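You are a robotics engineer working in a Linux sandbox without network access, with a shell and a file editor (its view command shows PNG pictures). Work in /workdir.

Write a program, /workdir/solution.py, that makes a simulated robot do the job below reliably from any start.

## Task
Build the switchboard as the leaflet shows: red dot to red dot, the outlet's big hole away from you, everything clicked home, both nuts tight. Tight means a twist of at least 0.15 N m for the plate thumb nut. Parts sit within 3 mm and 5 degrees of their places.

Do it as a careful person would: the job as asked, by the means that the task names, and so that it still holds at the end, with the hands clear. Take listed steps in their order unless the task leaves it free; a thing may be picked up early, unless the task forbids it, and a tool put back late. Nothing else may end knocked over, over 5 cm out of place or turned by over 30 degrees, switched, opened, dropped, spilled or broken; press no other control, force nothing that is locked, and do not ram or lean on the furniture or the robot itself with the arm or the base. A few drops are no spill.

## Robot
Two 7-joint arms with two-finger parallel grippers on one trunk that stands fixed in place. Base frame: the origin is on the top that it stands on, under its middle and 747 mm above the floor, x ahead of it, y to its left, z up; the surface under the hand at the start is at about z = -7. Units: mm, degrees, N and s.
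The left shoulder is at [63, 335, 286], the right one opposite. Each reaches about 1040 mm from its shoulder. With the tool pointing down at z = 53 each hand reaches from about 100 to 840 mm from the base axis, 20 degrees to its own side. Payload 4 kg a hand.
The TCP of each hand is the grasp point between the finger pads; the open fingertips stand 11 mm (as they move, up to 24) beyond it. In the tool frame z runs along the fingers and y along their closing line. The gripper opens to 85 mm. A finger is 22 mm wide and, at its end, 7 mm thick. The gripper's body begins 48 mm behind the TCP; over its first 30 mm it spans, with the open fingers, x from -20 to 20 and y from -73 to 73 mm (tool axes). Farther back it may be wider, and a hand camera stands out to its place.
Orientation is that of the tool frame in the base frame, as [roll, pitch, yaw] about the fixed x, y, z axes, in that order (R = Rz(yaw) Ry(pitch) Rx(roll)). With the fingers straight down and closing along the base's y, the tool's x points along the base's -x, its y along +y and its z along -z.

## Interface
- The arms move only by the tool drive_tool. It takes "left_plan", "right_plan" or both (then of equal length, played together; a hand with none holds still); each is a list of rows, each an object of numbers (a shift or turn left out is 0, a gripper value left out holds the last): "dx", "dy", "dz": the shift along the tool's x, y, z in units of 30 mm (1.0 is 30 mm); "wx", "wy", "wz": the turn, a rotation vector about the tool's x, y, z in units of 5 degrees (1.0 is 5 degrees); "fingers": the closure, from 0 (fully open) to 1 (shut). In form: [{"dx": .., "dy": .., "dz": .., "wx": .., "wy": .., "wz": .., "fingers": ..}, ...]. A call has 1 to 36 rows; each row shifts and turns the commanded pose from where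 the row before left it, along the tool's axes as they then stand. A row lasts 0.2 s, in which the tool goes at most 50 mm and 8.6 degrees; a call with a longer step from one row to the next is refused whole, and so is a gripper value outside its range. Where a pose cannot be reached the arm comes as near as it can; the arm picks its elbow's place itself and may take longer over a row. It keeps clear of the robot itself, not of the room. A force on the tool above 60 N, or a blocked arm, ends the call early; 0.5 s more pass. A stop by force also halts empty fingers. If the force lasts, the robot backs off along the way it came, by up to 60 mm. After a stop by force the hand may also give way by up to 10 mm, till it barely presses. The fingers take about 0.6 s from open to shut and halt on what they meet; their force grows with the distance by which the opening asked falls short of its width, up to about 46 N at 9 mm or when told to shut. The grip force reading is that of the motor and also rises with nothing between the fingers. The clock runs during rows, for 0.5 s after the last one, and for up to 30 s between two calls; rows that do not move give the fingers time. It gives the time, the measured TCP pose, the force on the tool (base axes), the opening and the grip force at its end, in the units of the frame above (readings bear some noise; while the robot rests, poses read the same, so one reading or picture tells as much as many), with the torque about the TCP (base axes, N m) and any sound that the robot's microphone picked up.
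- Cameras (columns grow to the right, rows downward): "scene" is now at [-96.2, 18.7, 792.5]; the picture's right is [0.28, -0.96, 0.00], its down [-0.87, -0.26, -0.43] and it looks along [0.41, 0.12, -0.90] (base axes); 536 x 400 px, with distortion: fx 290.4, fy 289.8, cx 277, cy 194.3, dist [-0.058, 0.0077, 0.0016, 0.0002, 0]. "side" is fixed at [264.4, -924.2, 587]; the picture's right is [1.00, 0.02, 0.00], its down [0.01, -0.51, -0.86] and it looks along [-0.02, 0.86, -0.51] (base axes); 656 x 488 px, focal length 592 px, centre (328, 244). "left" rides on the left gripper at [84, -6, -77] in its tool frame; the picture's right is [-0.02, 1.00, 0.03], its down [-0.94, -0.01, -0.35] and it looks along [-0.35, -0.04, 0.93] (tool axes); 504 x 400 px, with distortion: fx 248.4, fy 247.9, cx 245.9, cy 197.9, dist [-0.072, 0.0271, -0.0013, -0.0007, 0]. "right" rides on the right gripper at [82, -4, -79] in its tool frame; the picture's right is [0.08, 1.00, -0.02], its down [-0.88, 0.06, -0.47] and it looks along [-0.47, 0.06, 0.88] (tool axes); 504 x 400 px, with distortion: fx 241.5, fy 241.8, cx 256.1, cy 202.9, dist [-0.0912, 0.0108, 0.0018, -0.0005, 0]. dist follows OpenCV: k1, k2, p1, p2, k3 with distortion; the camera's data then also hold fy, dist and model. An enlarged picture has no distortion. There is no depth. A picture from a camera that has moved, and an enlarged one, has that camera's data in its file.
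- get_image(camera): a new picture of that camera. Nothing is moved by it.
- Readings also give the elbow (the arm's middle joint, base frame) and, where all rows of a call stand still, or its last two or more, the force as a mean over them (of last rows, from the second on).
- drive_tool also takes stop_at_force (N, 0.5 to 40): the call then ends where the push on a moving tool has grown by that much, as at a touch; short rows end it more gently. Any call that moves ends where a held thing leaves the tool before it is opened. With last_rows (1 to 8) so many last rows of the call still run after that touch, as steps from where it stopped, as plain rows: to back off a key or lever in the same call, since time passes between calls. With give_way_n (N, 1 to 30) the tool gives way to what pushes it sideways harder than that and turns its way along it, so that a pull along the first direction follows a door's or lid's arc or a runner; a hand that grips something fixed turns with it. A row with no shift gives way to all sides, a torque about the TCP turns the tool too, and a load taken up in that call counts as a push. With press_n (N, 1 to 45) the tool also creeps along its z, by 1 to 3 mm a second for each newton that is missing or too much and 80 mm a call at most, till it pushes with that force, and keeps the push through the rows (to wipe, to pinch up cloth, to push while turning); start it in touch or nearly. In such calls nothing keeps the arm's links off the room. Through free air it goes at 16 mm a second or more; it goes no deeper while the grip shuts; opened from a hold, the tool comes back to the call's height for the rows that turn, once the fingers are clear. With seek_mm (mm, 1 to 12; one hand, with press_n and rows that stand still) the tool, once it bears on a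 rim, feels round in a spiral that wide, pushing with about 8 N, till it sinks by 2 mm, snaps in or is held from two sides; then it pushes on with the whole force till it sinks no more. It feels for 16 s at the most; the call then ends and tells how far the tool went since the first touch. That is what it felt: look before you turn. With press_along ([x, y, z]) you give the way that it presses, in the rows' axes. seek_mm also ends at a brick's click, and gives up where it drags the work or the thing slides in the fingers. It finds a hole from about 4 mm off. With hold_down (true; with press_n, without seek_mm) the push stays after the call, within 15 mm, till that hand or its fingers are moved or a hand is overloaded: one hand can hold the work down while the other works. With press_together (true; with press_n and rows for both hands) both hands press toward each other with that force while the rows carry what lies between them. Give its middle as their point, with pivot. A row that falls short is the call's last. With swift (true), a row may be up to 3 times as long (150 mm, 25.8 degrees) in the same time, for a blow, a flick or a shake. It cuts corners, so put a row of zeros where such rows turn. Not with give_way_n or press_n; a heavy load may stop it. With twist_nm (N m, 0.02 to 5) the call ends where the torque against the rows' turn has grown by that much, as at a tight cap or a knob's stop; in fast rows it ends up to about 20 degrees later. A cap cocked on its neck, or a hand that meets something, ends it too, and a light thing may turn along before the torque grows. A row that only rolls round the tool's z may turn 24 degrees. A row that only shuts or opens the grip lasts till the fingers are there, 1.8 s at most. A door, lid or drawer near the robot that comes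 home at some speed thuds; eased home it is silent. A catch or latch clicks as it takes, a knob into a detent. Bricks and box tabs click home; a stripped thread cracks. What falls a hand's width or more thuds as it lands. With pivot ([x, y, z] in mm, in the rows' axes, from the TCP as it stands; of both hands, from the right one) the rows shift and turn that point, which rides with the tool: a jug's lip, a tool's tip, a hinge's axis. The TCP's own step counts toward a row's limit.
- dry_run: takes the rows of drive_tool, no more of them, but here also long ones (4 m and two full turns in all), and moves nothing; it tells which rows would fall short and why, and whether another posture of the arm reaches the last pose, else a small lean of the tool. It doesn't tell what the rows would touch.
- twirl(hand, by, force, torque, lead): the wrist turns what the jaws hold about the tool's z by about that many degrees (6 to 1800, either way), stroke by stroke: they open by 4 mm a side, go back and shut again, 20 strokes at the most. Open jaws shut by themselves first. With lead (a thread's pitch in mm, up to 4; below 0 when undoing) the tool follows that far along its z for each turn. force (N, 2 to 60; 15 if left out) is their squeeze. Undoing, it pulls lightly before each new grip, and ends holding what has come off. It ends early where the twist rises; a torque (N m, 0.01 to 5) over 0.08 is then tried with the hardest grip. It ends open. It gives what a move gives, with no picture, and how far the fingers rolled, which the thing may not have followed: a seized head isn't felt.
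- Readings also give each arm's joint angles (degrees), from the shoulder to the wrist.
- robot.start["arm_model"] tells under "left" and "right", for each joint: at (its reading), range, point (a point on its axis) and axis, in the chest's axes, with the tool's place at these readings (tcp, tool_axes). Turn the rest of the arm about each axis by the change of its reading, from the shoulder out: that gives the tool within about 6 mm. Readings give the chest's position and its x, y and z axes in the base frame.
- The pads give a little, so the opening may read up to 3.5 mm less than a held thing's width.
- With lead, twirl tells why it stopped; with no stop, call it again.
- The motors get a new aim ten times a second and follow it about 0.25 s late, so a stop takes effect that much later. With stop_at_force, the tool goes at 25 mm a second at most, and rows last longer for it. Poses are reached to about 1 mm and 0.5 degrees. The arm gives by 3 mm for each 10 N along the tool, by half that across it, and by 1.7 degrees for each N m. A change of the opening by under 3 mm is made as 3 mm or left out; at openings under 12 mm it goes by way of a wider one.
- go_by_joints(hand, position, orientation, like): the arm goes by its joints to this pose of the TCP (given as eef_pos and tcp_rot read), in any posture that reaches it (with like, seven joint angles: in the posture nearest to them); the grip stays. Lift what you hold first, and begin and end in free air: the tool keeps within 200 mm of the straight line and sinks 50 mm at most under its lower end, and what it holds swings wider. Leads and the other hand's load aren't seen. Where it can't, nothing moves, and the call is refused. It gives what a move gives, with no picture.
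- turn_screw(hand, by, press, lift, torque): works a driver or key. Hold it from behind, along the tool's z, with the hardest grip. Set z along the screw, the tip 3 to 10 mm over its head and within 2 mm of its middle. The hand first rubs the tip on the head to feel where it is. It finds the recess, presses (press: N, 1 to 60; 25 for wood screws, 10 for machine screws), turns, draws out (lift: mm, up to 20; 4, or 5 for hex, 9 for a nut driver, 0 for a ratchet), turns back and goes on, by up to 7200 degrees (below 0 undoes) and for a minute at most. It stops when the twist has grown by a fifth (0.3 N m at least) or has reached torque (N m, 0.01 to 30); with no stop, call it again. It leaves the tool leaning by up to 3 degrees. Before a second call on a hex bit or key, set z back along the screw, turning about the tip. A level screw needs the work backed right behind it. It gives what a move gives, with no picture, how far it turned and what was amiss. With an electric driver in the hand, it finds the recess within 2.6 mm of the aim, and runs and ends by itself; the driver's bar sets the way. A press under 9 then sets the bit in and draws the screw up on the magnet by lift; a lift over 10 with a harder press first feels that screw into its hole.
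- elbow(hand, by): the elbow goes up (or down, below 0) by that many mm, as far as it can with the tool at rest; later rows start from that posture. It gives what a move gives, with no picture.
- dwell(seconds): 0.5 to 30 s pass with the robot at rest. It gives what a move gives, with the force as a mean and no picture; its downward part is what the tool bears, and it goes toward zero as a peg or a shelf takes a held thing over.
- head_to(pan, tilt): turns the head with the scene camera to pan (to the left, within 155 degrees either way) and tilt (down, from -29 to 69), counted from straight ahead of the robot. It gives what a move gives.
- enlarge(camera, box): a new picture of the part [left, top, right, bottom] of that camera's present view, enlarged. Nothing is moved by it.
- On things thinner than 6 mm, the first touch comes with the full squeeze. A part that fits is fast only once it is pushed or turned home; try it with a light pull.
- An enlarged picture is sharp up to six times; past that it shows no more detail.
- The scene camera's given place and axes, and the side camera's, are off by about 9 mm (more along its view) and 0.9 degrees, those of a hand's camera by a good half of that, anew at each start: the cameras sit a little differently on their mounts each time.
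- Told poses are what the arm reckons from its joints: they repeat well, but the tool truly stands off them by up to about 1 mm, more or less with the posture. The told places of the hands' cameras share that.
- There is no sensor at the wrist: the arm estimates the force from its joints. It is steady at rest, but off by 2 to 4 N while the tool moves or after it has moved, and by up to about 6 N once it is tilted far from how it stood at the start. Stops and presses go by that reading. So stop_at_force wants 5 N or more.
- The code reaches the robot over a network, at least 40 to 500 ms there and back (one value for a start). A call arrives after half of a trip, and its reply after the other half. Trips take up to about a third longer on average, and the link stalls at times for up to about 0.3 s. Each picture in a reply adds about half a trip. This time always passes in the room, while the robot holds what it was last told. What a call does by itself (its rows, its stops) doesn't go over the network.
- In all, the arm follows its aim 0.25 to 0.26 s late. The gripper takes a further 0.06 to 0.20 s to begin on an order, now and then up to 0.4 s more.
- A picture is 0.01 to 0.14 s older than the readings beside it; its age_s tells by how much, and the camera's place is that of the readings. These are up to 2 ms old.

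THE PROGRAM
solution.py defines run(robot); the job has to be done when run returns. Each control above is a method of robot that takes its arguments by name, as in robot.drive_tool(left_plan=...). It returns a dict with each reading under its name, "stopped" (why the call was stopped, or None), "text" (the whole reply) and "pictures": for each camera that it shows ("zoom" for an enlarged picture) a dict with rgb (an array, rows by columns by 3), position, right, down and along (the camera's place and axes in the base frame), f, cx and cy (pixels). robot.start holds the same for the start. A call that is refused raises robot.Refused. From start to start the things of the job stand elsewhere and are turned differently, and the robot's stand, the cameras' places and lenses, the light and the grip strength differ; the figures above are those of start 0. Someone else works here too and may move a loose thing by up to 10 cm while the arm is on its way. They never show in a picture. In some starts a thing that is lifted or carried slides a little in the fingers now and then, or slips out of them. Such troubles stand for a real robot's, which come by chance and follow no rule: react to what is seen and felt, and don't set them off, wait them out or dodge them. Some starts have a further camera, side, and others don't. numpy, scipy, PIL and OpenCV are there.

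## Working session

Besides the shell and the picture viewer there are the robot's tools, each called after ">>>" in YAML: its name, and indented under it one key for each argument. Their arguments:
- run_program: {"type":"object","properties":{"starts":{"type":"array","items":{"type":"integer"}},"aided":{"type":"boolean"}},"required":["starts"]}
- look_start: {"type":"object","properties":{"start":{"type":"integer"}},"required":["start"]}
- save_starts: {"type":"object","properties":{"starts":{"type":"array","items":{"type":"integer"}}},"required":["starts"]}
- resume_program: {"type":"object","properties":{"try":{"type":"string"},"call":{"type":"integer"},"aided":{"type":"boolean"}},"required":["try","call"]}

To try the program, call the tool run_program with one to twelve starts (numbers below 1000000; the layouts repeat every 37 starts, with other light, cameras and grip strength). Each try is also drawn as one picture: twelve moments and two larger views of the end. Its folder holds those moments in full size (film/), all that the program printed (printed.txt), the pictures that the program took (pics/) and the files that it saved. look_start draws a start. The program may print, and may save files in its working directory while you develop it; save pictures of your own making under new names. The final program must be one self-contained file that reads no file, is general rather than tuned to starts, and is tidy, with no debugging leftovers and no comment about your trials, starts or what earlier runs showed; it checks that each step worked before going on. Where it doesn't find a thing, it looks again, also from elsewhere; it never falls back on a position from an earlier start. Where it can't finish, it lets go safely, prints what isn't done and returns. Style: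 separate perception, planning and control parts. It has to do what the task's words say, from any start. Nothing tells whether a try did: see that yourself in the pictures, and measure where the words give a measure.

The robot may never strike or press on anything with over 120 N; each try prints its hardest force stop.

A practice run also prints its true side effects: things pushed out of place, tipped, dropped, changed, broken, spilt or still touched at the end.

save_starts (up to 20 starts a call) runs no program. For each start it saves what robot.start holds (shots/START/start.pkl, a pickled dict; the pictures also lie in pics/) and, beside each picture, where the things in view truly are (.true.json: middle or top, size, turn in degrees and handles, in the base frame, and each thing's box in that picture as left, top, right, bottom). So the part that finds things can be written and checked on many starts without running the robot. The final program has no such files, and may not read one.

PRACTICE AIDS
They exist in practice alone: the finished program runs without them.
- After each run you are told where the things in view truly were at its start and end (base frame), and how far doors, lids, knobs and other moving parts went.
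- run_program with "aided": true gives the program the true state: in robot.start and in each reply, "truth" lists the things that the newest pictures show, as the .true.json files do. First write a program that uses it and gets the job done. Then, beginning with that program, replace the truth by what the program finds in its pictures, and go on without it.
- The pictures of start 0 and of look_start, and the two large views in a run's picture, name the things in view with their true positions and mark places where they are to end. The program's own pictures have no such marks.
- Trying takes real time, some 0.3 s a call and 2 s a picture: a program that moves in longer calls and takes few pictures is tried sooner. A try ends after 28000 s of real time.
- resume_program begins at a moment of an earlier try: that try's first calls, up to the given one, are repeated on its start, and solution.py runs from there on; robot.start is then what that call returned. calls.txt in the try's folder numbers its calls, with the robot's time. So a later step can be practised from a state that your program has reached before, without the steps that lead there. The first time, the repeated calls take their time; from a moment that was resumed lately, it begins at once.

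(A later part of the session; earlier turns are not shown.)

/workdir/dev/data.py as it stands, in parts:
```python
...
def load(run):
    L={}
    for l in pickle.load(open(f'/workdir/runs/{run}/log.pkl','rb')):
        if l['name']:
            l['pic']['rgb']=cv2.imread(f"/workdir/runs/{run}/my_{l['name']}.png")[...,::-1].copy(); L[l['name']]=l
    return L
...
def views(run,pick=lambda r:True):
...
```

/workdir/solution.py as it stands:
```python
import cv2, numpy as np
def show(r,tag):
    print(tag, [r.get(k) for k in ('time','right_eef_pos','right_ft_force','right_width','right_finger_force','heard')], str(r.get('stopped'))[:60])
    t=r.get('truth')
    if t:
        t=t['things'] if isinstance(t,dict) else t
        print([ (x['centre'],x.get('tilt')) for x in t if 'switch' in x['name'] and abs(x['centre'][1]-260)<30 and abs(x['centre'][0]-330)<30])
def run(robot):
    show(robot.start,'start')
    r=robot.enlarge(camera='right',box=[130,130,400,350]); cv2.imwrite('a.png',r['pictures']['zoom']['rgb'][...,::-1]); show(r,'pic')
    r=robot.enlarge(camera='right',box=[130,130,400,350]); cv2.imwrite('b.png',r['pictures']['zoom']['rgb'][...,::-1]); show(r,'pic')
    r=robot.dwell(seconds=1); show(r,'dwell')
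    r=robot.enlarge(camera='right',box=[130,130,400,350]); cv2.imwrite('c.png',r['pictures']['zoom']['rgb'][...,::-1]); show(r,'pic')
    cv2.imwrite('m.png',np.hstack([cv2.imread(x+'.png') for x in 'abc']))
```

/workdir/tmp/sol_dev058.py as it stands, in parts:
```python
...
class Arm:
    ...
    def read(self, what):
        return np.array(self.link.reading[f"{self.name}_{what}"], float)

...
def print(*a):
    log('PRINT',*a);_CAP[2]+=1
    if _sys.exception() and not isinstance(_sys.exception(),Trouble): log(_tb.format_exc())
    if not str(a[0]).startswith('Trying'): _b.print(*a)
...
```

>>> resume_program:
  try: "058_start61"
  call: 482
  aided: true

```text
start 61: the program ran to its end; ended at 874 s after 4 calls; force stops 0; side effects: sb switch4 is still touched; picture: runs/061_start61/film.png
truly, at the start (base frame, mm): module grid middle [463.0, 13.0, 7.0], turned -110.0 degrees; face plate middle [552.0, 425.0, 3.0], turned -99.0 degrees; fuse module middle [88.0, 145.0, 5.0], turned 27.0 degrees; indicator module middle [235.0, 358.0, 5.0], turned -99.0 degrees; outlet module middle [442.0, 375.0, 9.0], turned -20.0 degrees; switch module middle [460.0, 670.0, 5.0], turned -134.0 degrees; switch module middle [405.0, 790.0, 5.0], turned -70.0 degrees; switch module middle [277.0, -167.0, 5.0], turned -172.0 degrees; switch module middle [349.0, -41.0, 5.0], turned -123.0 degrees; switch module middle [447.0, 229.0, 5.0], turned -114.0 degrees; bell push module middle [394.0, 519.0, 5.0], turned -163.0 degrees; fan regulator module middle [83.0, -34.0, 14.0], turned -94.0 degrees; fuse carrier middle [216.0, -37.0, 1.0], turned -139.0 degrees; regulator cap middle [167.0, 206.0, 2.0], turned 170.0 degrees; plate thumb nut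 middle [202.0, -85.0, 2.0], turned 148.0 degrees; plate thumb nut middle [411.0, 570.0, 2.0], turned -14.0 degrees
truly, at the end (base frame, mm): module grid middle [329.0, 224.0, 45.0], turned -96.0 degrees; face plate middle [552.0, 425.0, 3.0], turned -99.0 degrees; fuse module middle [342.0, 358.0, 51.0], turned 85.0 degrees; indicator module middle [339.0, 333.0, 50.0], turned -96.0 degrees; outlet module middle [336.0, 297.0, 49.0], turned -96.0 degrees; switch module middle [460.0, 670.0, 5.0], turned -134.0 degrees; switch module middle [405.0, 790.0, 5.0], turned -70.0 degrees; switch module middle [277.0, -167.0, 5.0], turned -172.0 degrees; switch module middle [349.0, -41.0, 5.0], turned -123.0 degrees; switch module middle [332.0, 260.0, 70.0], turned -96.0 degrees; bell push module middle [394.0, 519.0, 5.0], turned -163.0 degrees; fan regulator module middle [83.0, -34.0, 14.0], turned -94.0 degrees; fuse carrier middle [216.0, -37.0, 1.0], turned -139.0 degrees; regulator cap middle [167.0, 206.0, 2.0], turned 170.0 degrees; plate thumb nut middle [202.0, -85.0, 2.0], turned 148.0 degrees; plate thumb nut middle [411.0, 570.0, 2.0], turned -14.0 degrees
start [872.5, [330.7, 258.0, 95.1], [-0.4, -1.4, 2.0], 41.6, 42.7, None] None
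[([332.0, 260.0, 70.0], 1)]
pic [None, None, None, None, None, None] None
[([332.0, 260.0, 70.0], 1)]
pic [None, None, None, None, None, None] None
[([332.0, 260.0, 70.0], 1)]
dwell [874.2, [330.8, 258.0, 95.1], [-0.4, -1.3, 1.9], 41.6, 42.5, None] None
[([332.0, 260.0, 70.0], 1)]
pic [None, None, None, None, None, None] None
[([332.0, 260.0, 70.0], 1)]
```

View /workdir/runs/060_start61/m.png

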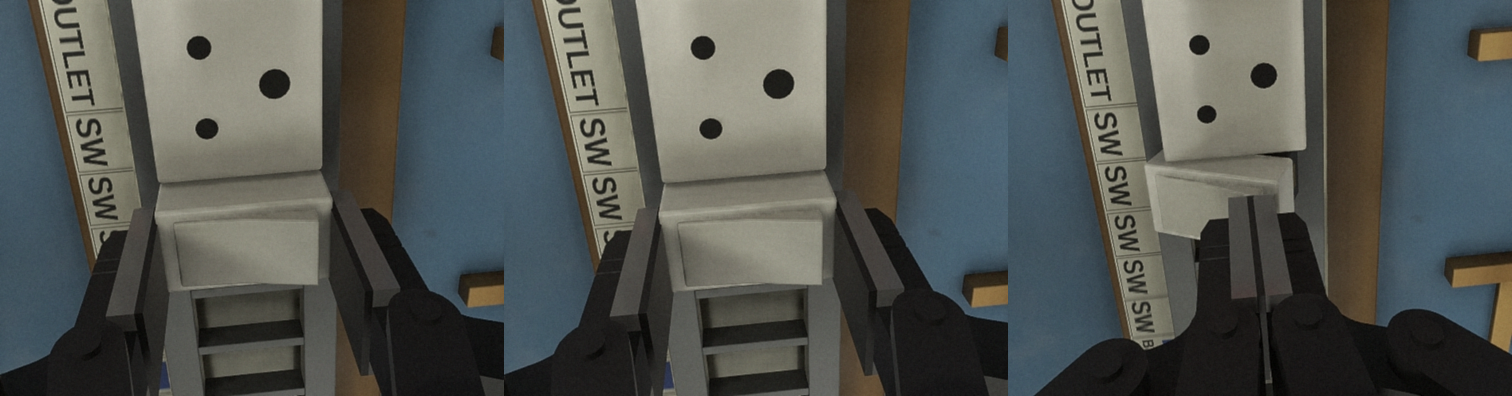

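```bash
cd /workdir/dev; export OMP_NUM_THREADS=1; cat > /tmp/w.py <<'EOF'
import pickle,glob,re,numpy as np
rows=[]
for run in sorted(glob.glob('/workdir/runs/05[08]_*')+glob.glob('/workdir/runs/04[0-9]_*')):
    try: f=open(run+'/views.pkl','rb')
    except: continue
    txt=open(run+'/out.txt').read().split('\n')
    vs=[]
    while True:
        try: vs.append(pickle.load(f))
        except Exception: break
    out=[]
    for v in vs:
        if v['tag'][0]=='check_load':
            out.append(f"{v['load'][0][:3]}{v['width']/v['scale']:.1f}")
    if out: print(run[-12:],round(vs[-1]['scale'],3),' '.join(out)[:260])
EOF
python /tmp/w.py; sed -n 125,260p ../src/b_solid.py
```

```text
/040_start49 0.96 gri56.4 fus40.3 ind40.3 out40.3 swi40.3 swi40.3 swi40.3 swi40.3 swi40.3 bel40.3 reg40.3 pla60.4 cap26.6 car31.1 nut21.7 nut20.3
/040_start50 0.99 gri56.7 fus40.3 ind40.3 out40.3 swi40.3 swi40.3 swi40.3 swi40.3 swi40.3 bel40.3 reg40.3 pla60.7 cap25.9 car31.2 nut20.6 nut21.4
/040_start51 1.002 gri56.3 fus40.3 ind40.3 out40.3 swi40.3 swi40.3 swi40.3 swi40.3 swi40.3 bel40.3 reg40.3
/040_start52 0.962 gri56.4 fus40.2 ind40.2 out40.2 swi40.2 swi40.2 swi40.2 swi40.2 swi40.2 bel40.2 reg40.2
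/040_start54 0.921 gri56.3 fus40.3 ind40.3 out40.9 swi40.3 swi40.3 swi40.9 swi40.3 swi40.3 bel40.3 reg40.3 pla60.5 cap26.2 car31.2 nut22.0 nut20.4
/040_start56 1.04 gri56.6 fus40.5 ind40.5 out40.5 swi40.5 swi40.5 swi40.5 swi40.5 swi40.5 bel40.5 reg40.5 pla60.4 cap26.5 car31.2 nut20.8 nut20.8
/041_start51 1.002 pla60.3
/042_start74 1.0 fus40.3 ind40.3 out40.3 swi40.3 swi40.3 swi40.3 swi40.3 swi40.3 bel40.3
/042_start75 0.94 gri56.4 fus40.5 ind40.5 out40.5 swi40.5 swi40.5 swi40.5 swi40.5 swi40.5 bel40.5 reg40.5 pla60.5 cap26.4 car31.1 nut22.0
/042_start76 1.021 fus40.3 ind40.3 out40.3 swi40.3 swi40.3 swi40.3 swi40.3 swi40.3
/042_start77 1.052 gri56.4 fus40.5 ind40.5 out40.5 swi40.5 swi40.5 swi40.5 swi40.5 swi40.5 bel40.5 reg40.5 pla60.4 pla60.4 pla60.4 cap26.7 car31.1 nut20.6
/042_start78 1.035 fus40.3 ind40.6 out40.6 swi40.6 swi40.3 swi40.3 swi40.6 swi40.3 bel40.3 reg40.3 pla60.6 cap26.0
/042_start79 0.997 gri56.6 fus40.5 ind40.5 out40.5 swi40.5 swi40.5 swi40.5 swi40.5 swi40.5 bel40.5 reg40.5 pla60.6 cap26.5 car31.3
/043_start74 1.0 gri56.4 fus40.3 fus40.3 fus40.3 ind40.3 out40.3 swi40.3 swi40.3 swi40.3 swi40.3 swi40.3 bel40.3 reg40.3 pla60.7
/043_start76 1.023 gri56.3 fus40.2
/043_start79 0.999 gri56.5 fus40.5 ind40.5 out40.5 swi40.5 swi40.5 swi40.5 swi40.5 swi40.5 bel40.5 reg40.5 pla60.5 cap26.0 car31.2 car31.2 nut20.4 nut20.4
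/043_start80 1.072 gri56.4 fus40.3 ind40.3 out40.3 swi40.3 swi40.3 swi40.3 swi40.3 swi40.3 bel40.3 reg40.3 pla60.4 cap26.5 nut21.5 nut21.5
/043_start81 1.046 gri56.6 fus40.2 ind40.5 out40.2 swi40.2 swi40.2 swi40.2 swi40.2 swi40.2 bel40.2 bel40.2 reg40.2 pla60.4 pla60.4 cap26.4 car31.0 nut20.6 nut22.2
/043_start82 1.069 gri56.4 fus40.5 ind40.5 out40.5 swi40.5 swi40.5 swi40.5 swi40.5 swi40.5 bel40.5 reg40.5 pla60.6 car31.4 nut20.9 nut22.2
/044_start83 0.941 gri56.7 fus40.3 ind40.3 out40.3 swi40.3 swi40.3 swi40.3 swi40.3 swi40.3 bel40.3 reg40.3 pla60.5 cap26.3 car31.1 nut20.4 nut22.2
/044_start84 0.915 gri56.4 fus40.1 ind40.1 out40.1 swi40.1 swi40.1 swi40.1 swi40.1 swi40.1 bel40.1 reg40.1 pla60.8 cap26.2 car31.0 nut21.9 nut20.7
/044_start85 1.03 gri56.2 fus40.4 ind40.4 out40.4 swi40.4 swi40.4 swi40.4 swi40.4 swi40.4 bel40.4 reg40.4 pla60.6 cap26.4 car31.1 nut22.0 nut22.0
/044_start86 0.96 gri56.6 fus40.4 ind40.4 out40.4 swi40.4 swi40.4 swi40.4 swi40.4 swi40.4 bel40.4 reg40.4 pla60.4 cap25.8 car31.1 nut21.6 nut20.4
/044_start87 0.991 gri56.5 fus40.4 ind40.4 out40.4 swi40.4 swi40.4 swi40.4 swi40.4 swi40.4 bel40.4 reg40.4 pla60.5 pla60.5 cap26.2 car31.5 nut21.8 nut21.8
/044_start88 1.003 gri56.2 fus40.3 ind40.3 out40.3 swi40.3 swi40.3 swi40.3 swi40.3 swi40.3 bel40.3 reg40.3 pla60.2 cap25.9 car31.1 nut21.9 nut21.5
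/044_start89 0.962 gri56.5 fus40.5 ind40.5 out40.5 swi40.5 swi40.5 swi40.5 swi40.5 swi40.5 bel40.5 reg40.5 pla60.3 cap26.5 car31.2 nut22.1 nut20.7
/044_start90 0.942 gri56.4 fus40.5 ind40.5 out40.5 swi40.5 swi40.5 swi40.5 swi40.5 swi40.5 bel40.5 reg40.5 pla60.3 cap25.2 car30.9 nut22.1 nut22.1
048_start111 1.001 gri56.4 fus40.5 fus40.5 ind40.5 out40.5 swi40.5 swi40.5 swi40.5 swi40.5 swi40.5 bel40.5 reg40.5 pla60.4 pla60.4 cap26.4 car31.3 car31.3 nut20.7 nut21.9
/048_start76 1.022 gri56.4 fus40.2 ind40.2 out40.2 swi40.2 swi40.2 swi40.2 swi40.2 swi40.2 bel40.2 reg40.2 pla60.3 cap26.7 car31.2 nut21.9 nut20.4
/048_start81 1.045 gri56.3 fus40.2 ind40.2 ind40.2 out40.2 swi40.2 swi40.2 swi40.2 swi40.2 swi40.6 bel40.2 reg40.2 pla60.5 cap26.4 car31.4 nut21.8 nut20.7
/048_start91 0.921 gri56.6 fus40.4 ind40.4 out40.4 swi40.4 swi40.4 swi40.4 swi40.4 swi40.4 bel40.4 reg40.4 pla60.5 pla60.5 car31.4 nut21.6 nut21.6
/048_start92 0.936 gri56.4 fus40.1 ind40.1 out40.1 swi40.1 swi40.1 swi40.1 swi40.1 swi40.1 bel40.1 reg40.1 pla60.3 cap26.6 car31.1 nut21.5 nut21.8 nut21.8
/048_start93 1.038 gri56.7 fus40.4 ind40.4 out40.4 swi40.4 swi40.7 swi40.4 swi40.4 swi40.4 bel40.4 reg40.4 pla60.6 cap26.3 car31.3 nut22.1 nut20.7
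049_start112 0.94 gri56.6 fus40.4 ind40.4 out40.4 swi40.4 swi40.4 swi40.4 swi40.4 swi40.4 bel40.4 reg40.4 pla60.4 cap26.0 car31.1 nut20.4 nut22.1
049_start114 1.049 gri56.4 fus40.4 ind40.4 out40.4 swi40.4 swi40.4 swi40.4 swi40.4 swi40.4 bel40.4 reg40.4 pla60.7 cap26.7 car31.3 nut22.1 nut21.6
/058_start57 1.003 gri56.2 fus40.3 ind40.3 out40.3 swi40.3 swi40.3 swi40.3 swi40.3 swi40.3 bel40.3 reg40.3 pla60.6 cap26.7 car31.1 nut22.0 nut22.0
/058_start59 0.938 gri56.3 fus40.1 ind40.1 out40.1 swi40.1 swi40.5 swi40.1 swi40.5 swi40.5 bel40.1 reg40.1 pla60.6 cap26.8 car30.9 nut22.2 nut20.4
/058_start60 0.968 gri56.6 fus40.5 ind40.5 out40.5 swi40.5 swi40.5 swi40.1 swi40.1 swi40.5 bel40.5 reg40.5 pla60.3 cap26.4 car31.0 nut20.7 nut22.3
/058_start61 1.032 gri56.6 fus40.3 ind40.3 out40.3 swi40.3 swi40.3 swi40.3 swi40.3 swi40.3 swi40.3 bel40.3 reg40.3 pla60.5 cap26.0 car31.5 nut21.7 nut22.1
/058_start62 1.022 gri56.7 fus40.4 ind40.4 out40.4 swi40.4 swi40.4 swi40.4 swi40.4 swi40.4 bel40.4 reg40.4 pla60.8 cap26.6 car31.3 nut20.4 nut20.4 nut20.6 nut22.2
/058_start97 0.968 gri56.5 fus40.4 ind40.4 out40.4 swi40.4 swi40.4 swi40.4 swi40.4 swi40.4 bel40.2 reg40.4 pla60.2 cap25.5 car31.5 nut22.3 nut20.6
         Step("nut", "box", -STUD_X, 2 * SHEET, False),
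         Step("nut", "box", STUD_X, 2 * SHEET, False)]


class Kind:
    """A sort of part. Its z points up when it is fitted, and its origin lies on its seat.

    grip: the block by which it is held. lowest: how far down the fingertips may be as it is fitted.
    entry: how far it sinks into its place. turns: the turns about z that leave it the same; None if round.
    rails: blocks beside a window, by which it can be lifted out of a tight place.
    """

    def __init__(self, name, scale, solids, grip, lowest, entry, turns, rails=()):
        self.name, self.scale, self.lowest, self.entry, self.turns = name, scale, lowest, entry * scale, turns
        self.solids = [solid.scaled(scale) for solid in solids]
        self.corners = np.vstack([solid.corners for solid in self.solids])
        self.middle = (self.corners.min(axis=0) + self.corners.max(axis=0)) / 2
        self.size = np.ptp(self.corners, axis=0)
        (self.grip_middle, self.grip_size), *self.rails = (
            (hold.corners.mean(axis=0) * scale, np.ptp(hold.corners, axis=0) * scale) for hold in (grip, *rails))
        self.long = self.size[0] > 200
        self.entered = 5.0 if self.long else self.entry - 2.0
        self.in_row = any(name == module for module, _ in ROW)

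    def skin(self):
        return skin(self.solids, 9.0)

    def specks(self):
        """Points strewn evenly over the outside: places, normals times area, and colours."""
        faces = [(solid.corners[corners], plane[:3], solid.colour) for solid in self.solids
                 for hull in [ConvexHull(solid.corners)] for corners, plane in zip(hull.simplices, hull.equations)]
        triangles, normals, colours = map(np.array, zip(*faces))
        sides = triangles[:, 1:] - triangles[:, :1]
        areas = np.cumsum(norm(np.cross(sides[:, 0], sides[:, 1])) / 2)
        count = 3000 if self.long else 800
        draws = np.outer(np.arange(1, count + 1), [0.8191725, 0.6710436, 0.5497005]) % 1
        face = np.searchsorted(areas, draws[:, 0] * areas[-1])
        shares = np.where(draws[:, 1:].sum(axis=1, keepdims=True) > 1, 1 - draws[:, 1:], draws[:, 1:])
        points = triangles[face, 0] + np.einsum("ni,nij->nj", shares, sides[face])
        outside = np.all([np.any((points + 0.04 * normals[face]) @ solid.planes[:, :3].T + solid.planes[:, 3] > 0, 1)
                          for solid in self.solids], axis=0)
        return points[outside], normals[face][outside] * areas[-1] / count, colours[face][outside]


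class Part:
    """One thing of the kit and where it is."""

    def __init__(self, kind, pose, fitted=False):
        self.kind, self.pose, self.fitted = kind, pose, fitted

    @property
    def middle(self):
        return apply(self.pose, self.kind.middle)

    @property
    def corners(self):
        return apply(self.pose, self.kind.corners)

    def overlap(self, other):
        """The share of this part's outside that would lie well within another part."""
        points = apply(inverse(other.pose) @ self.pose, self.kind.specks[0])
        return np.mean(np.any([np.all(points @ solid.planes[:, :3].T + solid.planes[:, 3] < -2.5, axis=1)
                               for solid in other.kind.solids], axis=0))


def make_kinds(scale):
    """The kit's parts at a given scale."""
    kinds = {}

    def add(name, *shape):
        kinds[name] = Kind(name, scale, *shape)

    def module(name, units, face, turns):
        head = block(units * PITCH - 0.6, 40.3, (0, HEAD), "white", 0.8)
        body = block(units * PITCH - 4.5, 34.1, (-16.1, 0), "dark", 0.8)
        add(name, [body, head, *face], head, 3, 16.1, turns)

    def rocker(colour):
        return Solid([(x, y, HEAD + z) for x in (-8.8, 8.8) for y, z in ((-11.2, 0), (16.4, 0), (15.9, 4.4))], colour)

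    def rails(x, inner, outer):
        return [block(x, (side * inner, side * outer), (0, SHEET), "") for side in (-0.5, 0.5)]

    holder = frame_shape((18.7, 34.9), (12.8, 29), (HEAD, 19.15), "dark")
    module("fuse", 1, [*holder, block(12.8, 29, (HEAD, HEAD + 0.2), "pocket")], (0, 180))
    module("indicator", 1, [block(16, 24, (HEAD - 1, 17.1), "red", 0.8)], (0, 180))
    module("outlet", 2, [spot(7, 0, 9.1, HEAD, "dark"), *(spot(5.2, x, -7, HEAD, "dark") for x in (-9.6, 9.6))], (0,))
    module("switch", 1, [rocker("white")], (0,))
    module("bell push", 1, [rocker("blue")], (0,))
    module("regulator", 2, [turned([(6, HEAD), (6, 22.6), (4, 24.6)], "steel")], (0, 180))

    holes = [spot(7.4, x, 0, SHEET, "hole") for x in (-STUD_X, STUD_X)]
    bars = [block((k * PITCH - 1.7, k * PITCH + 1.7), 35, (0, SHEET), "grey", sharp=True)
            for k in (-5, -4, -2, -1, 0, 1, 2, 3, 4)]
    grid = frame_shape((369, 56.4), (281.2, 35), (0, SHEET), "grey") + bars
    add("grid", [*grid, *holes, spot(8.8, -DOT_X["grid"], 0, SHEET, "red")],
        block(369, 56.4, (0, SHEET), ""), 1.5, 23.5, (0,), rails((-3.4 * PITCH, -2.6 * PITCH), 35, 56.4))
    plate = frame_shape((369, 60.5), (285, 41.9), (0, SHEET), "wood")
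    add("plate", plate + holes, block(369, 60.5, (0, SHEET), ""), 1.5, 19.5, (0, 180), rails(200, 41.9, 60.5))

    head = block(14.8, 30.8, (0, 9.7), "green", 1.2)
    carrier = [block(12, 28.2, (-12.1, 0), "green", 0.6), head]
    add("carrier", carrier, head, -1, 5.1, (0, 180))
    cap = [turned([(26.8, 0), (26.8, 11.8)], "glossy"), turned([(24.7, 11.8), (24.7, 15.4), (23.2, 16.3)], "glossy"),
           spot(8, 0, 0, 0, "hole")]
    add("cap", cap, block(26.7, 26.7, (0, 12), ""), 2.5, 10.5, None)
    nut = [turned([(20.6, 4.3), (22.8, 5.4), (22.8, 14.9), (20.2, 16)], "mirror"), spot(20.3, 0, 0, 16.1, "steel"),
           turned([(17.8, 0.1), (17.8, 4.3)], "mirror"), spot(17.9, 0, 0, 0.1, "steel"),
           spot(6.9, 0, 0, 0, "hole"), spot(6.55, 0, 0, 16.2, "hole")]
    add("nut", nut, block(22.2, 22.2, (4, 16), ""), 6.5, 11, None)

    floor = -BOX_HEIGHT
    board = block(413.2, 124.9, (floor - BOARD_HEIGHT, floor), "wood", sharp=True)
    box = [board, block(294.6, 47, (floor, floor + 2), "cream"), spot(8.8, -DOT_X["box"], 0, floor, "red"),
           block(12 * PITCH, (-58.5, -34.5), (floor, floor + 0.1), "print"),
           *frame_shape((369, 60.5), (294.6, 47), (floor, 0), "cream"),
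           *(turned([(5.8, 0), (5.8, 22), (4, 23.5)], "brass", x) for x in (-STUD_X, STUD_X))]
    add("box", box, board, 0, 0, (0,))
    return kinds
```

```bash
cd /workdir; cat > tmp/probe_head.py <<'EOF'
import cv2, numpy as np
def show(r,tag):
    if r.get('time') is not None: print(tag, [r.get(k) for k in ('time','right_eef_pos','right_ft_force','right_width','right_finger_force','heard')], str(r.get('stopped'))[:90])
    t=r.get('truth')
    if t:
        t=t['things'] if isinstance(t,dict) else t
        print([ (x['centre'],x.get('tilt')) for x in t if 'switch' in x['name'] and abs(x['centre'][1]-260)<30 and abs(x['centre'][0]-330)<30],end=' ')
P=[]
def pic(robot):
    r=robot.enlarge(camera='right',box=[130,130,400,350]); P.append(r['pictures']['zoom']['rgb'][...,::-1]); show(r,'pic')
def sheet(n=4):
    while len(P)%n: P.append(P[0]*0)
    cv2.imwrite('m.png',cv2.resize(np.vstack([np.hstack(P[i:i+n]) for i in range(0,len(P),n)]),None,fx=.7,fy=.7,interpolation=cv2.INTER_AREA))
EOF
cat tmp/probe_head.py - > solution.py <<'EOF'
def run(robot):
    for i in range(12): pic(robot)
    show(robot.dwell(seconds=1),'dwell')
    sheet()
EOF
```

```text
(no output)
```

>>> resume_program:
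  try: "058_start61"
  call: 483
  aided: true

```text
start 61: the program ran to its end; ended at 878 s after 13 calls; force stops 0; side effects: sb switch4 is still touched; picture: runs/062_start61/film.png
truly, at the start (base frame, mm): module grid middle [463.0, 13.0, 7.0], turned -110.0 degrees; face plate middle [552.0, 425.0, 3.0], turned -99.0 degrees; fuse module middle [88.0, 145.0, 5.0], turned 27.0 degrees; indicator module middle [235.0, 358.0, 5.0], turned -99.0 degrees; outlet module middle [442.0, 375.0, 9.0], turned -20.0 degrees; switch module middle [460.0, 670.0, 5.0], turned -134.0 degrees; switch module middle [405.0, 790.0, 5.0], turned -70.0 degrees; switch module middle [277.0, -167.0, 5.0], turned -172.0 degrees; switch module middle [349.0, -41.0, 5.0], turned -123.0 degrees; switch module middle [447.0, 229.0, 5.0], turned -114.0 degrees; bell push module middle [394.0, 519.0, 5.0], turned -163.0 degrees; fan regulator module middle [83.0, -34.0, 14.0], turned -94.0 degrees; fuse carrier middle [216.0, -37.0, 1.0], turned -139.0 degrees; regulator cap middle [167.0, 206.0, 2.0], turned 170.0 degrees; plate thumb nut middle [202.0, -85.0, 2.0], turned 148.0 degrees; plate thumb nut middle [411.0, 570.0, 2.0], turned -14.0 degrees
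truly, at the end (base frame, mm): module grid middle [327.0, 225.0, 45.0], turned -95.0 degrees; face plate middle [552.0, 425.0, 3.0], turned -99.0 degrees; fuse module middle [339.0, 359.0, 53.0], turned 85.0 degrees; indicator module middle [337.0, 335.0, 52.0], turned -95.0 degrees; outlet module middle [334.0, 298.0, 49.0], turned -95.0 degrees; switch module middle [460.0, 670.0, 5.0], turned -134.0 degrees; switch module middle [405.0, 790.0, 5.0], turned -70.0 degrees; switch module middle [277.0, -167.0, 5.0], turned -172.0 degrees; switch module middle [349.0, -41.0, 5.0], turned -123.0 degrees; switch module middle [328.0, 262.0, 59.0], turned -95.0 degrees; bell push module middle [394.0, 519.0, 5.0], turned -163.0 degrees; fan regulator module middle [83.0, -34.0, 14.0], turned -94.0 degrees; fuse carrier middle [216.0, -37.0, 1.0], turned -139.0 degrees; regulator cap middle [167.0, 206.0, 2.0], turned 170.0 degrees; plate thumb nut middle [202.0, -85.0, 2.0], turned 148.0 degrees; plate thumb nut middle [411.0, 570.0, 2.0], turned -14.0 degrees
[([332.0, 261.0, 62.0], 1)] [([332.0, 261.0, 62.0], 1)] [([328.0, 262.0, 59.0], 25)] [([328.0, 262.0, 59.0], 25)] [([328.0, 262.0, 59.0], 25)] [([328.0, 262.0, 59.0], 25)] [([328.0, 262.0, 59.0], 25)] [([328.0, 262.0, 59.0], 25)] [([328.0, 262.0, 59.0], 25)] [([328.0, 262.0, 59.0], 25)] [([328.0, 262.0, 59.0], 25)] [([328.0, 262.0, 59.0], 25)] dwell [877.8, [332.5, 262.5, 106.2], [-1.6, -2.7, 24.9], 0.0, 23.1, None] None
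[([328.0, 262.0, 59.0], 25)]
```

View /workdir/runs/062_start61/m.png

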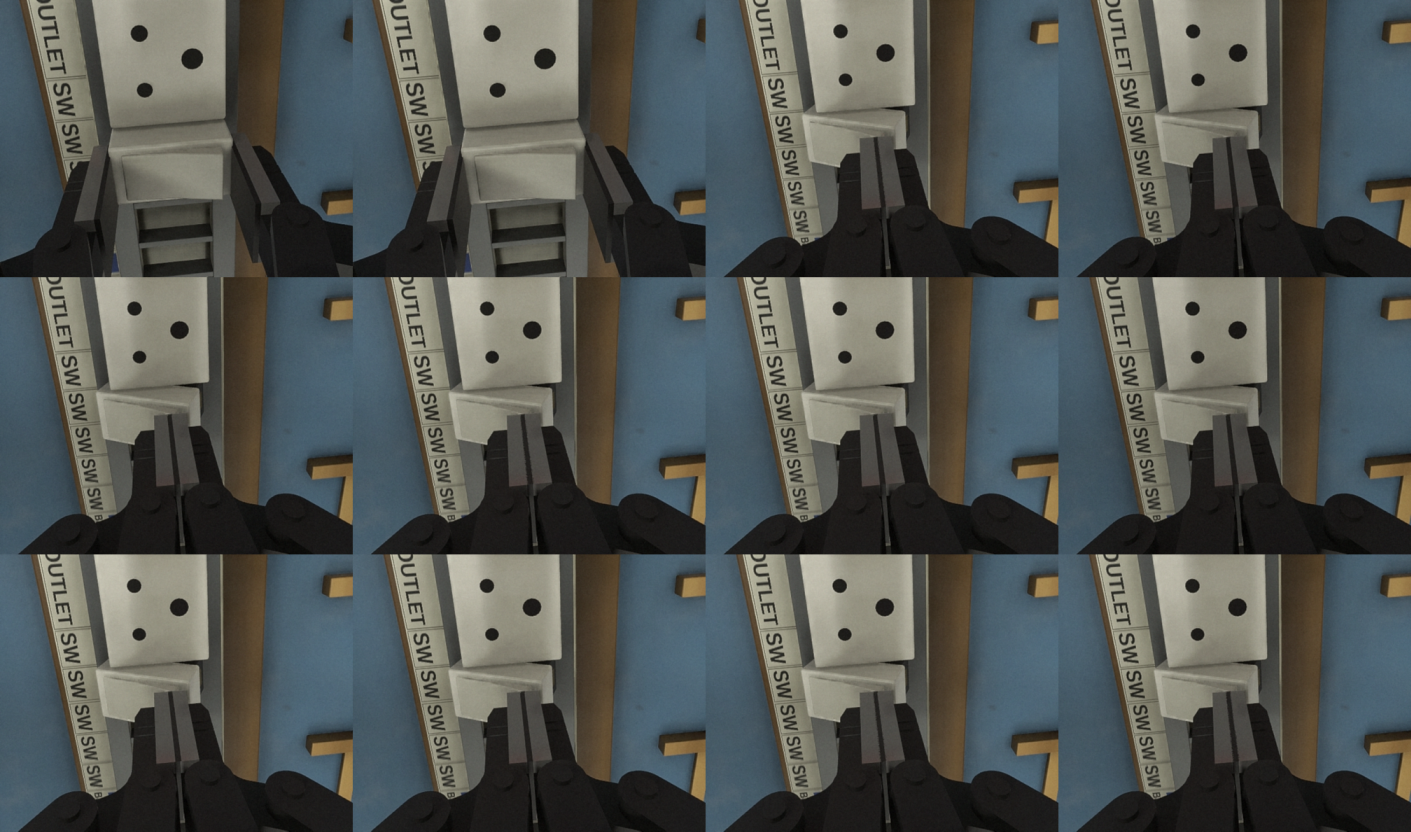

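```bash
cd /workdir; cat tmp/probe_head.py - > solution.py <<'EOF'
UNDER=7
def run(robot):
    from scipy.spatial.transform import Rotation as R
    M=R.from_euler('xyz',robot.start['right_tcp_rot'],degrees=True).as_matrix()
    r=robot.drive_tool(right_plan=[{'dx':0.0,'fingers':1-(41.6-UNDER)/85}]*7,press_n=22,press_along=(-np.array([0,0,1.])@M).tolist())
    show(r,'pressed'); pic(robot)
    show(robot.dwell(seconds=1),'dwell'); pic(robot)
    sheet(2)
EOF
```

```text
(no output)
```

>>> resume_program:
  try: "058_start61"
  call: 483
  aided: true

```text
start 61: the program ran to its end; ended at 880 s after 4 calls; force stops 0; side effects: sb switch4 is still touched; picture: runs/063_start61/film.png
truly, at the start (base frame, mm): module grid middle [463.0, 13.0, 7.0], turned -110.0 degrees; face plate middle [552.0, 425.0, 3.0], turned -99.0 degrees; fuse module middle [88.0, 145.0, 5.0], turned 27.0 degrees; indicator module middle [235.0, 358.0, 5.0], turned -99.0 degrees; outlet module middle [442.0, 375.0, 9.0], turned -20.0 degrees; switch module middle [460.0, 670.0, 5.0], turned -134.0 degrees; switch module middle [405.0, 790.0, 5.0], turned -70.0 degrees; switch module middle [277.0, -167.0, 5.0], turned -172.0 degrees; switch module middle [349.0, -41.0, 5.0], turned -123.0 degrees; switch module middle [447.0, 229.0, 5.0], turned -114.0 degrees; bell push module middle [394.0, 519.0, 5.0], turned -163.0 degrees; fan regulator module middle [83.0, -34.0, 14.0], turned -94.0 degrees; fuse carrier middle [216.0, -37.0, 1.0], turned -139.0 degrees; regulator cap middle [167.0, 206.0, 2.0], turned 170.0 degrees; plate thumb nut middle [202.0, -85.0, 2.0], turned 148.0 degrees; plate thumb nut middle [411.0, 570.0, 2.0], turned -14.0 degrees
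truly, at the end (base frame, mm): module grid middle [328.0, 223.0, 45.0], turned -95.0 degrees; face plate middle [552.0, 425.0, 3.0], turned -99.0 degrees; fuse module middle [340.0, 357.0, 53.0], turned 85.0 degrees; indicator module middle [338.0, 333.0, 52.0], turned -95.0 degrees; outlet module middle [335.0, 296.0, 49.0], turned -95.0 degrees; switch module middle [460.0, 670.0, 5.0], turned -134.0 degrees; switch module middle [405.0, 790.0, 5.0], turned -70.0 degrees; switch module middle [277.0, -167.0, 5.0], turned -172.0 degrees; switch module middle [349.0, -41.0, 5.0], turned -123.0 degrees; switch module middle [328.0, 260.0, 59.0], turned -95.0 degrees; bell push module middle [394.0, 519.0, 5.0], turned -163.0 degrees; fan regulator module middle [83.0, -34.0, 14.0], turned -94.0 degrees; fuse carrier middle [216.0, -37.0, 1.0], turned -139.0 degrees; regulator cap middle [167.0, 206.0, 2.0], turned 170.0 degrees; plate thumb nut middle [202.0, -85.0, 2.0], turned 148.0 degrees; plate thumb nut middle [411.0, 570.0, 2.0], turned -14.0 degrees
pressed [877.9, [332.9, 260.4, 94.3], [-2.1, -5.4, 22.3], 38.4, 7.3, None] None
[([328.0, 260.0, 59.0], 25)] [([328.0, 260.0, 59.0], 25)] dwell [879.5, [332.9, 260.4, 94.3], [-2.1, -5.3, 22.3], 38.4, 7.4, None] None
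[([328.0, 260.0, 59.0], 25)] [([328.0, 260.0, 59.0], 25)]
```

```bash
cd /workdir; cat > tmp/probe2.py <<'EOF'
def run(robot):
    f={'fingers':1-(41.6-UNDER)/85} if UNDER else {}
    r=robot.drive_tool(right_plan=[{'dz':1/30,**f}]*8+[{'dx':0.0}]*25)
    show(r,'down'); pic(robot)
    show(robot.dwell(seconds=1),'dwell'); pic(robot)
    t=robot.get_image(camera='right')['truth']; t=t['things'] if isinstance(t,dict) else t
    print([(x['name'],x['centre'],x.get('tilt')) for x in t if x['centre'][2]>30])
    sheet(2)
EOF
(cat tmp/probe_head.py; echo UNDER=0; cat tmp/probe2.py) > solution.py
```

```text
(no output)
```

>>> resume_program:
  try: "058_start61"
  call: 482
  aided: true

```text
start 61: the program ran to its end; ended at 881 s after 5 calls; force stops 0; side effects: sb switch4 is still touched; picture: runs/064_start61/film.png
truly, at the start (base frame, mm): module grid middle [463.0, 13.0, 7.0], turned -110.0 degrees; face plate middle [552.0, 425.0, 3.0], turned -99.0 degrees; fuse module middle [88.0, 145.0, 5.0], turned 27.0 degrees; indicator module middle [235.0, 358.0, 5.0], turned -99.0 degrees; outlet module middle [442.0, 375.0, 9.0], turned -20.0 degrees; switch module middle [460.0, 670.0, 5.0], turned -134.0 degrees; switch module middle [405.0, 790.0, 5.0], turned -70.0 degrees; switch module middle [277.0, -167.0, 5.0], turned -172.0 degrees; switch module middle [349.0, -41.0, 5.0], turned -123.0 degrees; switch module middle [447.0, 229.0, 5.0], turned -114.0 degrees; bell push module middle [394.0, 519.0, 5.0], turned -163.0 degrees; fan regulator module middle [83.0, -34.0, 14.0], turned -94.0 degrees; fuse carrier middle [216.0, -37.0, 1.0], turned -139.0 degrees; regulator cap middle [167.0, 206.0, 2.0], turned 170.0 degrees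; plate thumb nut middle [202.0, -85.0, 2.0], turned 148.0 degrees; plate thumb nut middle [411.0, 570.0, 2.0], turned -14.0 degrees
truly, at the end (base frame, mm): module grid middle [329.0, 224.0, 45.0], turned -96.0 degrees; face plate middle [552.0, 425.0, 3.0], turned -99.0 degrees; fuse module middle [342.0, 358.0, 51.0], turned 85.0 degrees; indicator module middle [339.0, 334.0, 50.0], turned -96.0 degrees; outlet module middle [336.0, 297.0, 49.0], turned -96.0 degrees; switch module middle [460.0, 670.0, 5.0], turned -134.0 degrees; switch module middle [405.0, 790.0, 5.0], turned -70.0 degrees; switch module middle [277.0, -167.0, 5.0], turned -172.0 degrees; switch module middle [349.0, -41.0, 5.0], turned -123.0 degrees; switch module middle [332.0, 260.0, 63.0], turned -96.0 degrees; bell push module middle [394.0, 519.0, 5.0], turned -163.0 degrees; fan regulator module middle [83.0, -34.0, 14.0], turned -94.0 degrees; fuse carrier middle [216.0, -37.0, 1.0], turned -139.0 degrees; regulator cap middle [167.0, 206.0, 2.0], turned 170.0 degrees; plate thumb nut middle [202.0, -85.0, 2.0], turned 148.0 degrees; plate thumb nut middle [411.0, 570.0, 2.0], turned -14.0 degrees
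down [879.6, [330.9, 258.6, 88.4], [-0.8, -1.3, 3.9], 41.6, 42.5, None] None
[([332.0, 260.0, 63.0], 1)] [([332.0, 260.0, 63.0], 1)] dwell [881.2, [330.9, 258.6, 88.4], [-0.7, -1.2, 4.1], 41.6, 42.6, None] None
[([332.0, 260.0, 63.0], 1)] [([332.0, 260.0, 63.0], 1)] [('module grid', [329.0, 224.0, 45.0], 0), ('fuse module', [342.0, 358.0, 51.0], 0), ('indicator module', [339.0, 334.0, 50.0], 0), ('outlet module', [336.0, 297.0, 49.0], 0), ('switch module', [332.0, 260.0, 63.0], 1)]
```

```bash
cd /workdir; cat > tmp/probe2.py <<'EOF'
def run(robot):
    f={'fingers':1-(41.6-UNDER)/85} if UNDER else {}
    r=robot.drive_tool(right_plan=[{'dz':1.48/30,**f}]*14+[{'dx':0.0}]*8,stop_at_force=6,last_rows=8)
    show(r,'down'); pic(robot)
    show(robot.dwell(seconds=2),'dwell'); pic(robot)
    t=robot.get_image(camera='right')['truth']; t=t['things'] if isinstance(t,dict) else t
    print([(x['name'],x['centre'],x.get('tilt')) for x in t if x['centre'][2]>30])
    sheet(2)
EOF
(cat tmp/probe_head.py; echo UNDER=0; cat tmp/probe2.py) > solution.py
```

```text
(no output)
```

>>> resume_program:
  try: "058_start61"
  call: 482
  aided: true

```text
start 61: the program ran to its end; ended at 880 s after 5 calls; force stops 0; side effects: sb switch4 is still touched; picture: runs/065_start61/film.png
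truly, at the start (base frame, mm): module grid middle [463.0, 13.0, 7.0], turned -110.0 degrees; face plate middle [552.0, 425.0, 3.0], turned -99.0 degrees; fuse module middle [88.0, 145.0, 5.0], turned 27.0 degrees; indicator module middle [235.0, 358.0, 5.0], turned -99.0 degrees; outlet module middle [442.0, 375.0, 9.0], turned -20.0 degrees; switch module middle [460.0, 670.0, 5.0], turned -134.0 degrees; switch module middle [405.0, 790.0, 5.0], turned -70.0 degrees; switch module middle [277.0, -167.0, 5.0], turned -172.0 degrees; switch module middle [349.0, -41.0, 5.0], turned -123.0 degrees; switch module middle [447.0, 229.0, 5.0], turned -114.0 degrees; bell push module middle [394.0, 519.0, 5.0], turned -163.0 degrees; fan regulator module middle [83.0, -34.0, 14.0], turned -94.0 degrees; fuse carrier middle [216.0, -37.0, 1.0], turned -139.0 degrees; regulator cap middle [167.0, 206.0, 2.0], turned 170.0 degrees; plate thumb nut middle [202.0, -85.0, 2.0], turned 148.0 degrees; plate thumb nut middle [411.0, 570.0, 2.0], turned -14.0 degrees
truly, at the end (base frame, mm): module grid middle [329.0, 224.0, 45.0], turned -95.0 degrees; face plate middle [552.0, 425.0, 3.0], turned -99.0 degrees; fuse module middle [342.0, 358.0, 51.0], turned 85.0 degrees; indicator module middle [339.0, 334.0, 50.0], turned -95.0 degrees; outlet module middle [336.0, 297.0, 49.0], turned -95.0 degrees; switch module middle [460.0, 670.0, 5.0], turned -134.0 degrees; switch module middle [405.0, 790.0, 5.0], turned -70.0 degrees; switch module middle [277.0, -167.0, 5.0], turned -172.0 degrees; switch module middle [349.0, -41.0, 5.0], turned -123.0 degrees; switch module middle [332.0, 261.0, 62.0], turned -96.0 degrees; bell push module middle [394.0, 519.0, 5.0], turned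 -163.0 degrees; fan regulator module middle [83.0, -34.0, 14.0], turned -94.0 degrees; fuse carrier middle [216.0, -37.0, 1.0], turned -139.0 degrees; regulator cap middle [167.0, 206.0, 2.0], turned 170.0 degrees; plate thumb nut middle [202.0, -85.0, 2.0], turned 148.0 degrees; plate thumb nut middle [411.0, 570.0, 2.0], turned -14.0 degrees
down [877.0, [331.2, 258.8, 87.4], [-0.4, -1.2, 2.6], 41.6, 42.7, None] None
[([332.0, 261.0, 62.0], 1)] [([332.0, 261.0, 62.0], 1)] dwell [879.6, [331.2, 258.8, 87.4], [-0.5, -1.3, 2.5], 41.6, 42.8, None] None
[([332.0, 261.0, 62.0], 1)] [([332.0, 261.0, 62.0], 1)] [('module grid', [329.0, 224.0, 45.0], 0), ('fuse module', [342.0, 358.0, 51.0], 0), ('indicator module', [339.0, 334.0, 50.0], 0), ('outlet module', [336.0, 297.0, 49.0], 0), ('switch module', [332.0, 261.0, 62.0], 1)]
```

```bash
cd /workdir; for r in $(grep -L "DROP" runs/0[2-5]*/out.txt); do grep -H "passed its limit\|held thing left" $r | sed 's/runs\///;s/out.txt//;s/(the readings.*//;s/; the commanded.*//' ; done | cut -c1-160 | tail -70
```

```text
020_start2/:[582 c369]   .. stopped in row 12 (right hand): the held thing left the tool
020_start2/:[584 c371]   .. stopped in row 3 (right hand): the held thing left the tool
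020_start2/:[994 c582]   .. heard: thud stopped in row 18 (left hand): the held thing left the tool
020_start2/:[1088 c638]   .. stopped in row 23 (left hand): the held thing left the tool
022_start8/:[2000 c996]   .. stops so far: 1 stopped in row 7 (right hand): the held thing left the tool
022_start9/:[726 c338]   .. stopped in row 10 (left hand): the held thing left the tool
022_start9/:[1795 c821]   .. stopped in row 17 (left hand): the held thing left the tool
023_start0/:[1007 c513]   .. stopped in row 3 (left hand): the held thing left the tool
023_start0/:[1071 c548]   .. stopped in row 7 (left hand): the held thing left the tool
023_start0/:[1439 c746]   .. stopped in row 29 (left hand): the held thing left the tool
023_start5/:[1439 c813]   .. stopped in row 10 (right hand): the held thing left the tool
023_start5/:[1666 c952]   .. stopped in row 8 (right hand): the held thing left the tool
023_start5/:[1749 c996]   .. stopped in row 6 (left hand): the held thing left the tool
025_start10/:[1475 c736]   .. stopped in row 22 (left hand): the held thing left the tool
025_start12/:[1260 c588]   .. stopped in row 8 (left hand): the held thing left the tool
025_start13/:[1232 c740]   .. stopped in row 13 (left hand): the held thing left the tool
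025_start5/:[1039 c565]   .. stopped in row 8 (right hand): the held thing left the tool
033_start18/:[571 c277]   .. stopped in row 14 (left hand): the held thing left the tool
034_start37/:[631 c340]   .. stopped in row 13 (right hand): the held thing left the tool
034_start39/:[1002 c503]   .. stopped in row 9 (left hand): the held thing left the tool
034_start39/:[1320 c663]   .. stopped in row 21 (left hand): the held thing left the tool
034_start39/:[1688 c853]   .. stopped in row 5 (left hand): the held thing left the tool
034_start40/:[960 c552]   .. stopped in row 22 (left hand): the held thing left the tool
034_start40/:[990 c572]   .. stopped in row 8 (left hand): the held thing left the tool
034_start55/:[585 c328]   .. stopped in row 15 (right hand): the held thing left the tool
044_start84/:[820 c378]   .. stopped in row 1 (right hand): the force on the tool passed its limit at 60 N 
052_start21/:[934 c468]   .. stopped in row 14 (right hand): the held thing left the tool
052_start21/:[1284 c642]   .. stopped in row 11 (right hand): the held thing left the tool
052_start21/:[1663 c833]   .. stopped in row 21 (left hand): the held thing left the tool
052_start21/:[2299 c1151]   .. stopped in row 22 (left hand): the held thing left the tool
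058_start57/:[1299 c694]   .. stopped in row 29 (left hand): the held thing left the tool
058_start59/:[2240 c949]   .. stopped in row 6 (left hand): the held thing left the tool
058_start59/:[2335 c991]   .. stopped in row 19 (right hand): the held thing left the tool
058_start61/:[876 c484]   .. stopped in row 1 (right hand): the force on the tool passed its limit at 182 N 
058_start62/:[1851 c936]   .. stopped in row 6 (right hand): the held thing left the tool
058_start62/:[1852 c937]   .. stopped in row 2 (right hand): the held thing left the tool
```

```bash
cd /workdir; cat > tmp/probe2.py <<'EOF'
def run(robot):
    f={'fingers':1-(41.6-UNDER)/85} if UNDER else {}
    r=robot.drive_tool(right_plan=[{'dx':0.0,**f}]*7,press_n=22)
    show(r,'pressed'); pic(robot)
    show(robot.dwell(seconds=1),'dwell'); pic(robot)
    t=robot.get_image(camera='right')['truth']; t=t['things'] if isinstance(t,dict) else t
    print([(x['name'],x['centre'],x.get('tilt')) for x in t if x['centre'][2]>30])
    sheet(2)
EOF
(cat tmp/probe_head.py; echo UNDER=7; cat tmp/probe2.py) > solution.py
```

```text
(no output)
```

>>> resume_program:
  try: "058_start61"
  call: 483
  aided: true

```text
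start 61: the program ran to its end; ended at 878 s after 5 calls; force stops 1, the hardest at 60 N; side effects: sb switch4 is still touched; picture: runs/066_start61/film.png
truly, at the start (base frame, mm): module grid middle [463.0, 13.0, 7.0], turned -110.0 degrees; face plate middle [552.0, 425.0, 3.0], turned -99.0 degrees; fuse module middle [88.0, 145.0, 5.0], turned 27.0 degrees; indicator module middle [235.0, 358.0, 5.0], turned -99.0 degrees; outlet module middle [442.0, 375.0, 9.0], turned -20.0 degrees; switch module middle [460.0, 670.0, 5.0], turned -134.0 degrees; switch module middle [405.0, 790.0, 5.0], turned -70.0 degrees; switch module middle [277.0, -167.0, 5.0], turned -172.0 degrees; switch module middle [349.0, -41.0, 5.0], turned -123.0 degrees; switch module middle [447.0, 229.0, 5.0], turned -114.0 degrees; bell push module middle [394.0, 519.0, 5.0], turned -163.0 degrees; fan regulator module middle [83.0, -34.0, 14.0], turned -94.0 degrees; fuse carrier middle [216.0, -37.0, 1.0], turned -139.0 degrees; regulator cap middle [167.0, 206.0, 2.0], turned 170.0 degrees; plate thumb nut middle [202.0, -85.0, 2.0], turned 148.0 degrees; plate thumb nut middle [411.0, 570.0, 2.0], turned -14.0 degrees
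truly, at the end (base frame, mm): module grid middle [329.0, 224.0, 45.0], turned -95.0 degrees; face plate middle [552.0, 425.0, 3.0], turned -99.0 degrees; fuse module middle [341.0, 358.0, 53.0], turned 85.0 degrees; indicator module middle [339.0, 333.0, 52.0], turned -95.0 degrees; outlet module middle [336.0, 297.0, 49.0], turned -95.0 degrees; switch module middle [460.0, 670.0, 5.0], turned -134.0 degrees; switch module middle [405.0, 790.0, 5.0], turned -70.0 degrees; switch module middle [277.0, -167.0, 5.0], turned -172.0 degrees; switch module middle [349.0, -41.0, 5.0], turned -123.0 degrees; switch module middle [330.0, 260.0, 61.0], turned -95.0 degrees; bell push module middle [394.0, 519.0, 5.0], turned -163.0 degrees; fan regulator module middle [83.0, -34.0, 14.0], turned -94.0 degrees; fuse carrier middle [216.0, -37.0, 1.0], turned -139.0 degrees; regulator cap middle [167.0, 206.0, 2.0], turned 170.0 degrees; plate thumb nut middle [202.0, -85.0, 2.0], turned 148.0 degrees; plate thumb nut middle [411.0, 570.0, 2.0], turned -14.0 degrees
pressed [876.2, [330.2, 261.7, 97.6], [-2.3, 0.1, 6.0], 29.1, 0.0, None] stopped in row 1 (right hand): the force on the tool passed its limit at 60 N (the reading
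[([330.0, 261.0, 61.0], 15)] [([330.0, 260.0, 61.0], 14)] dwell [877.9, [329.2, 261.3, 95.8], [-4.2, -0.4, 4.6], 34.4, 0.1, None] None
[([330.0, 260.0, 61.0], 14)] [([330.0, 260.0, 61.0], 14)] [('module grid', [329.0, 224.0, 45.0], 0), ('fuse module', [341.0, 358.0, 53.0], 3), ('indicator module', [339.0, 333.0, 52.0], 3), ('outlet module', [336.0, 297.0, 49.0], 0), ('switch module', [330.0, 260.0, 61.0], 14)]
```

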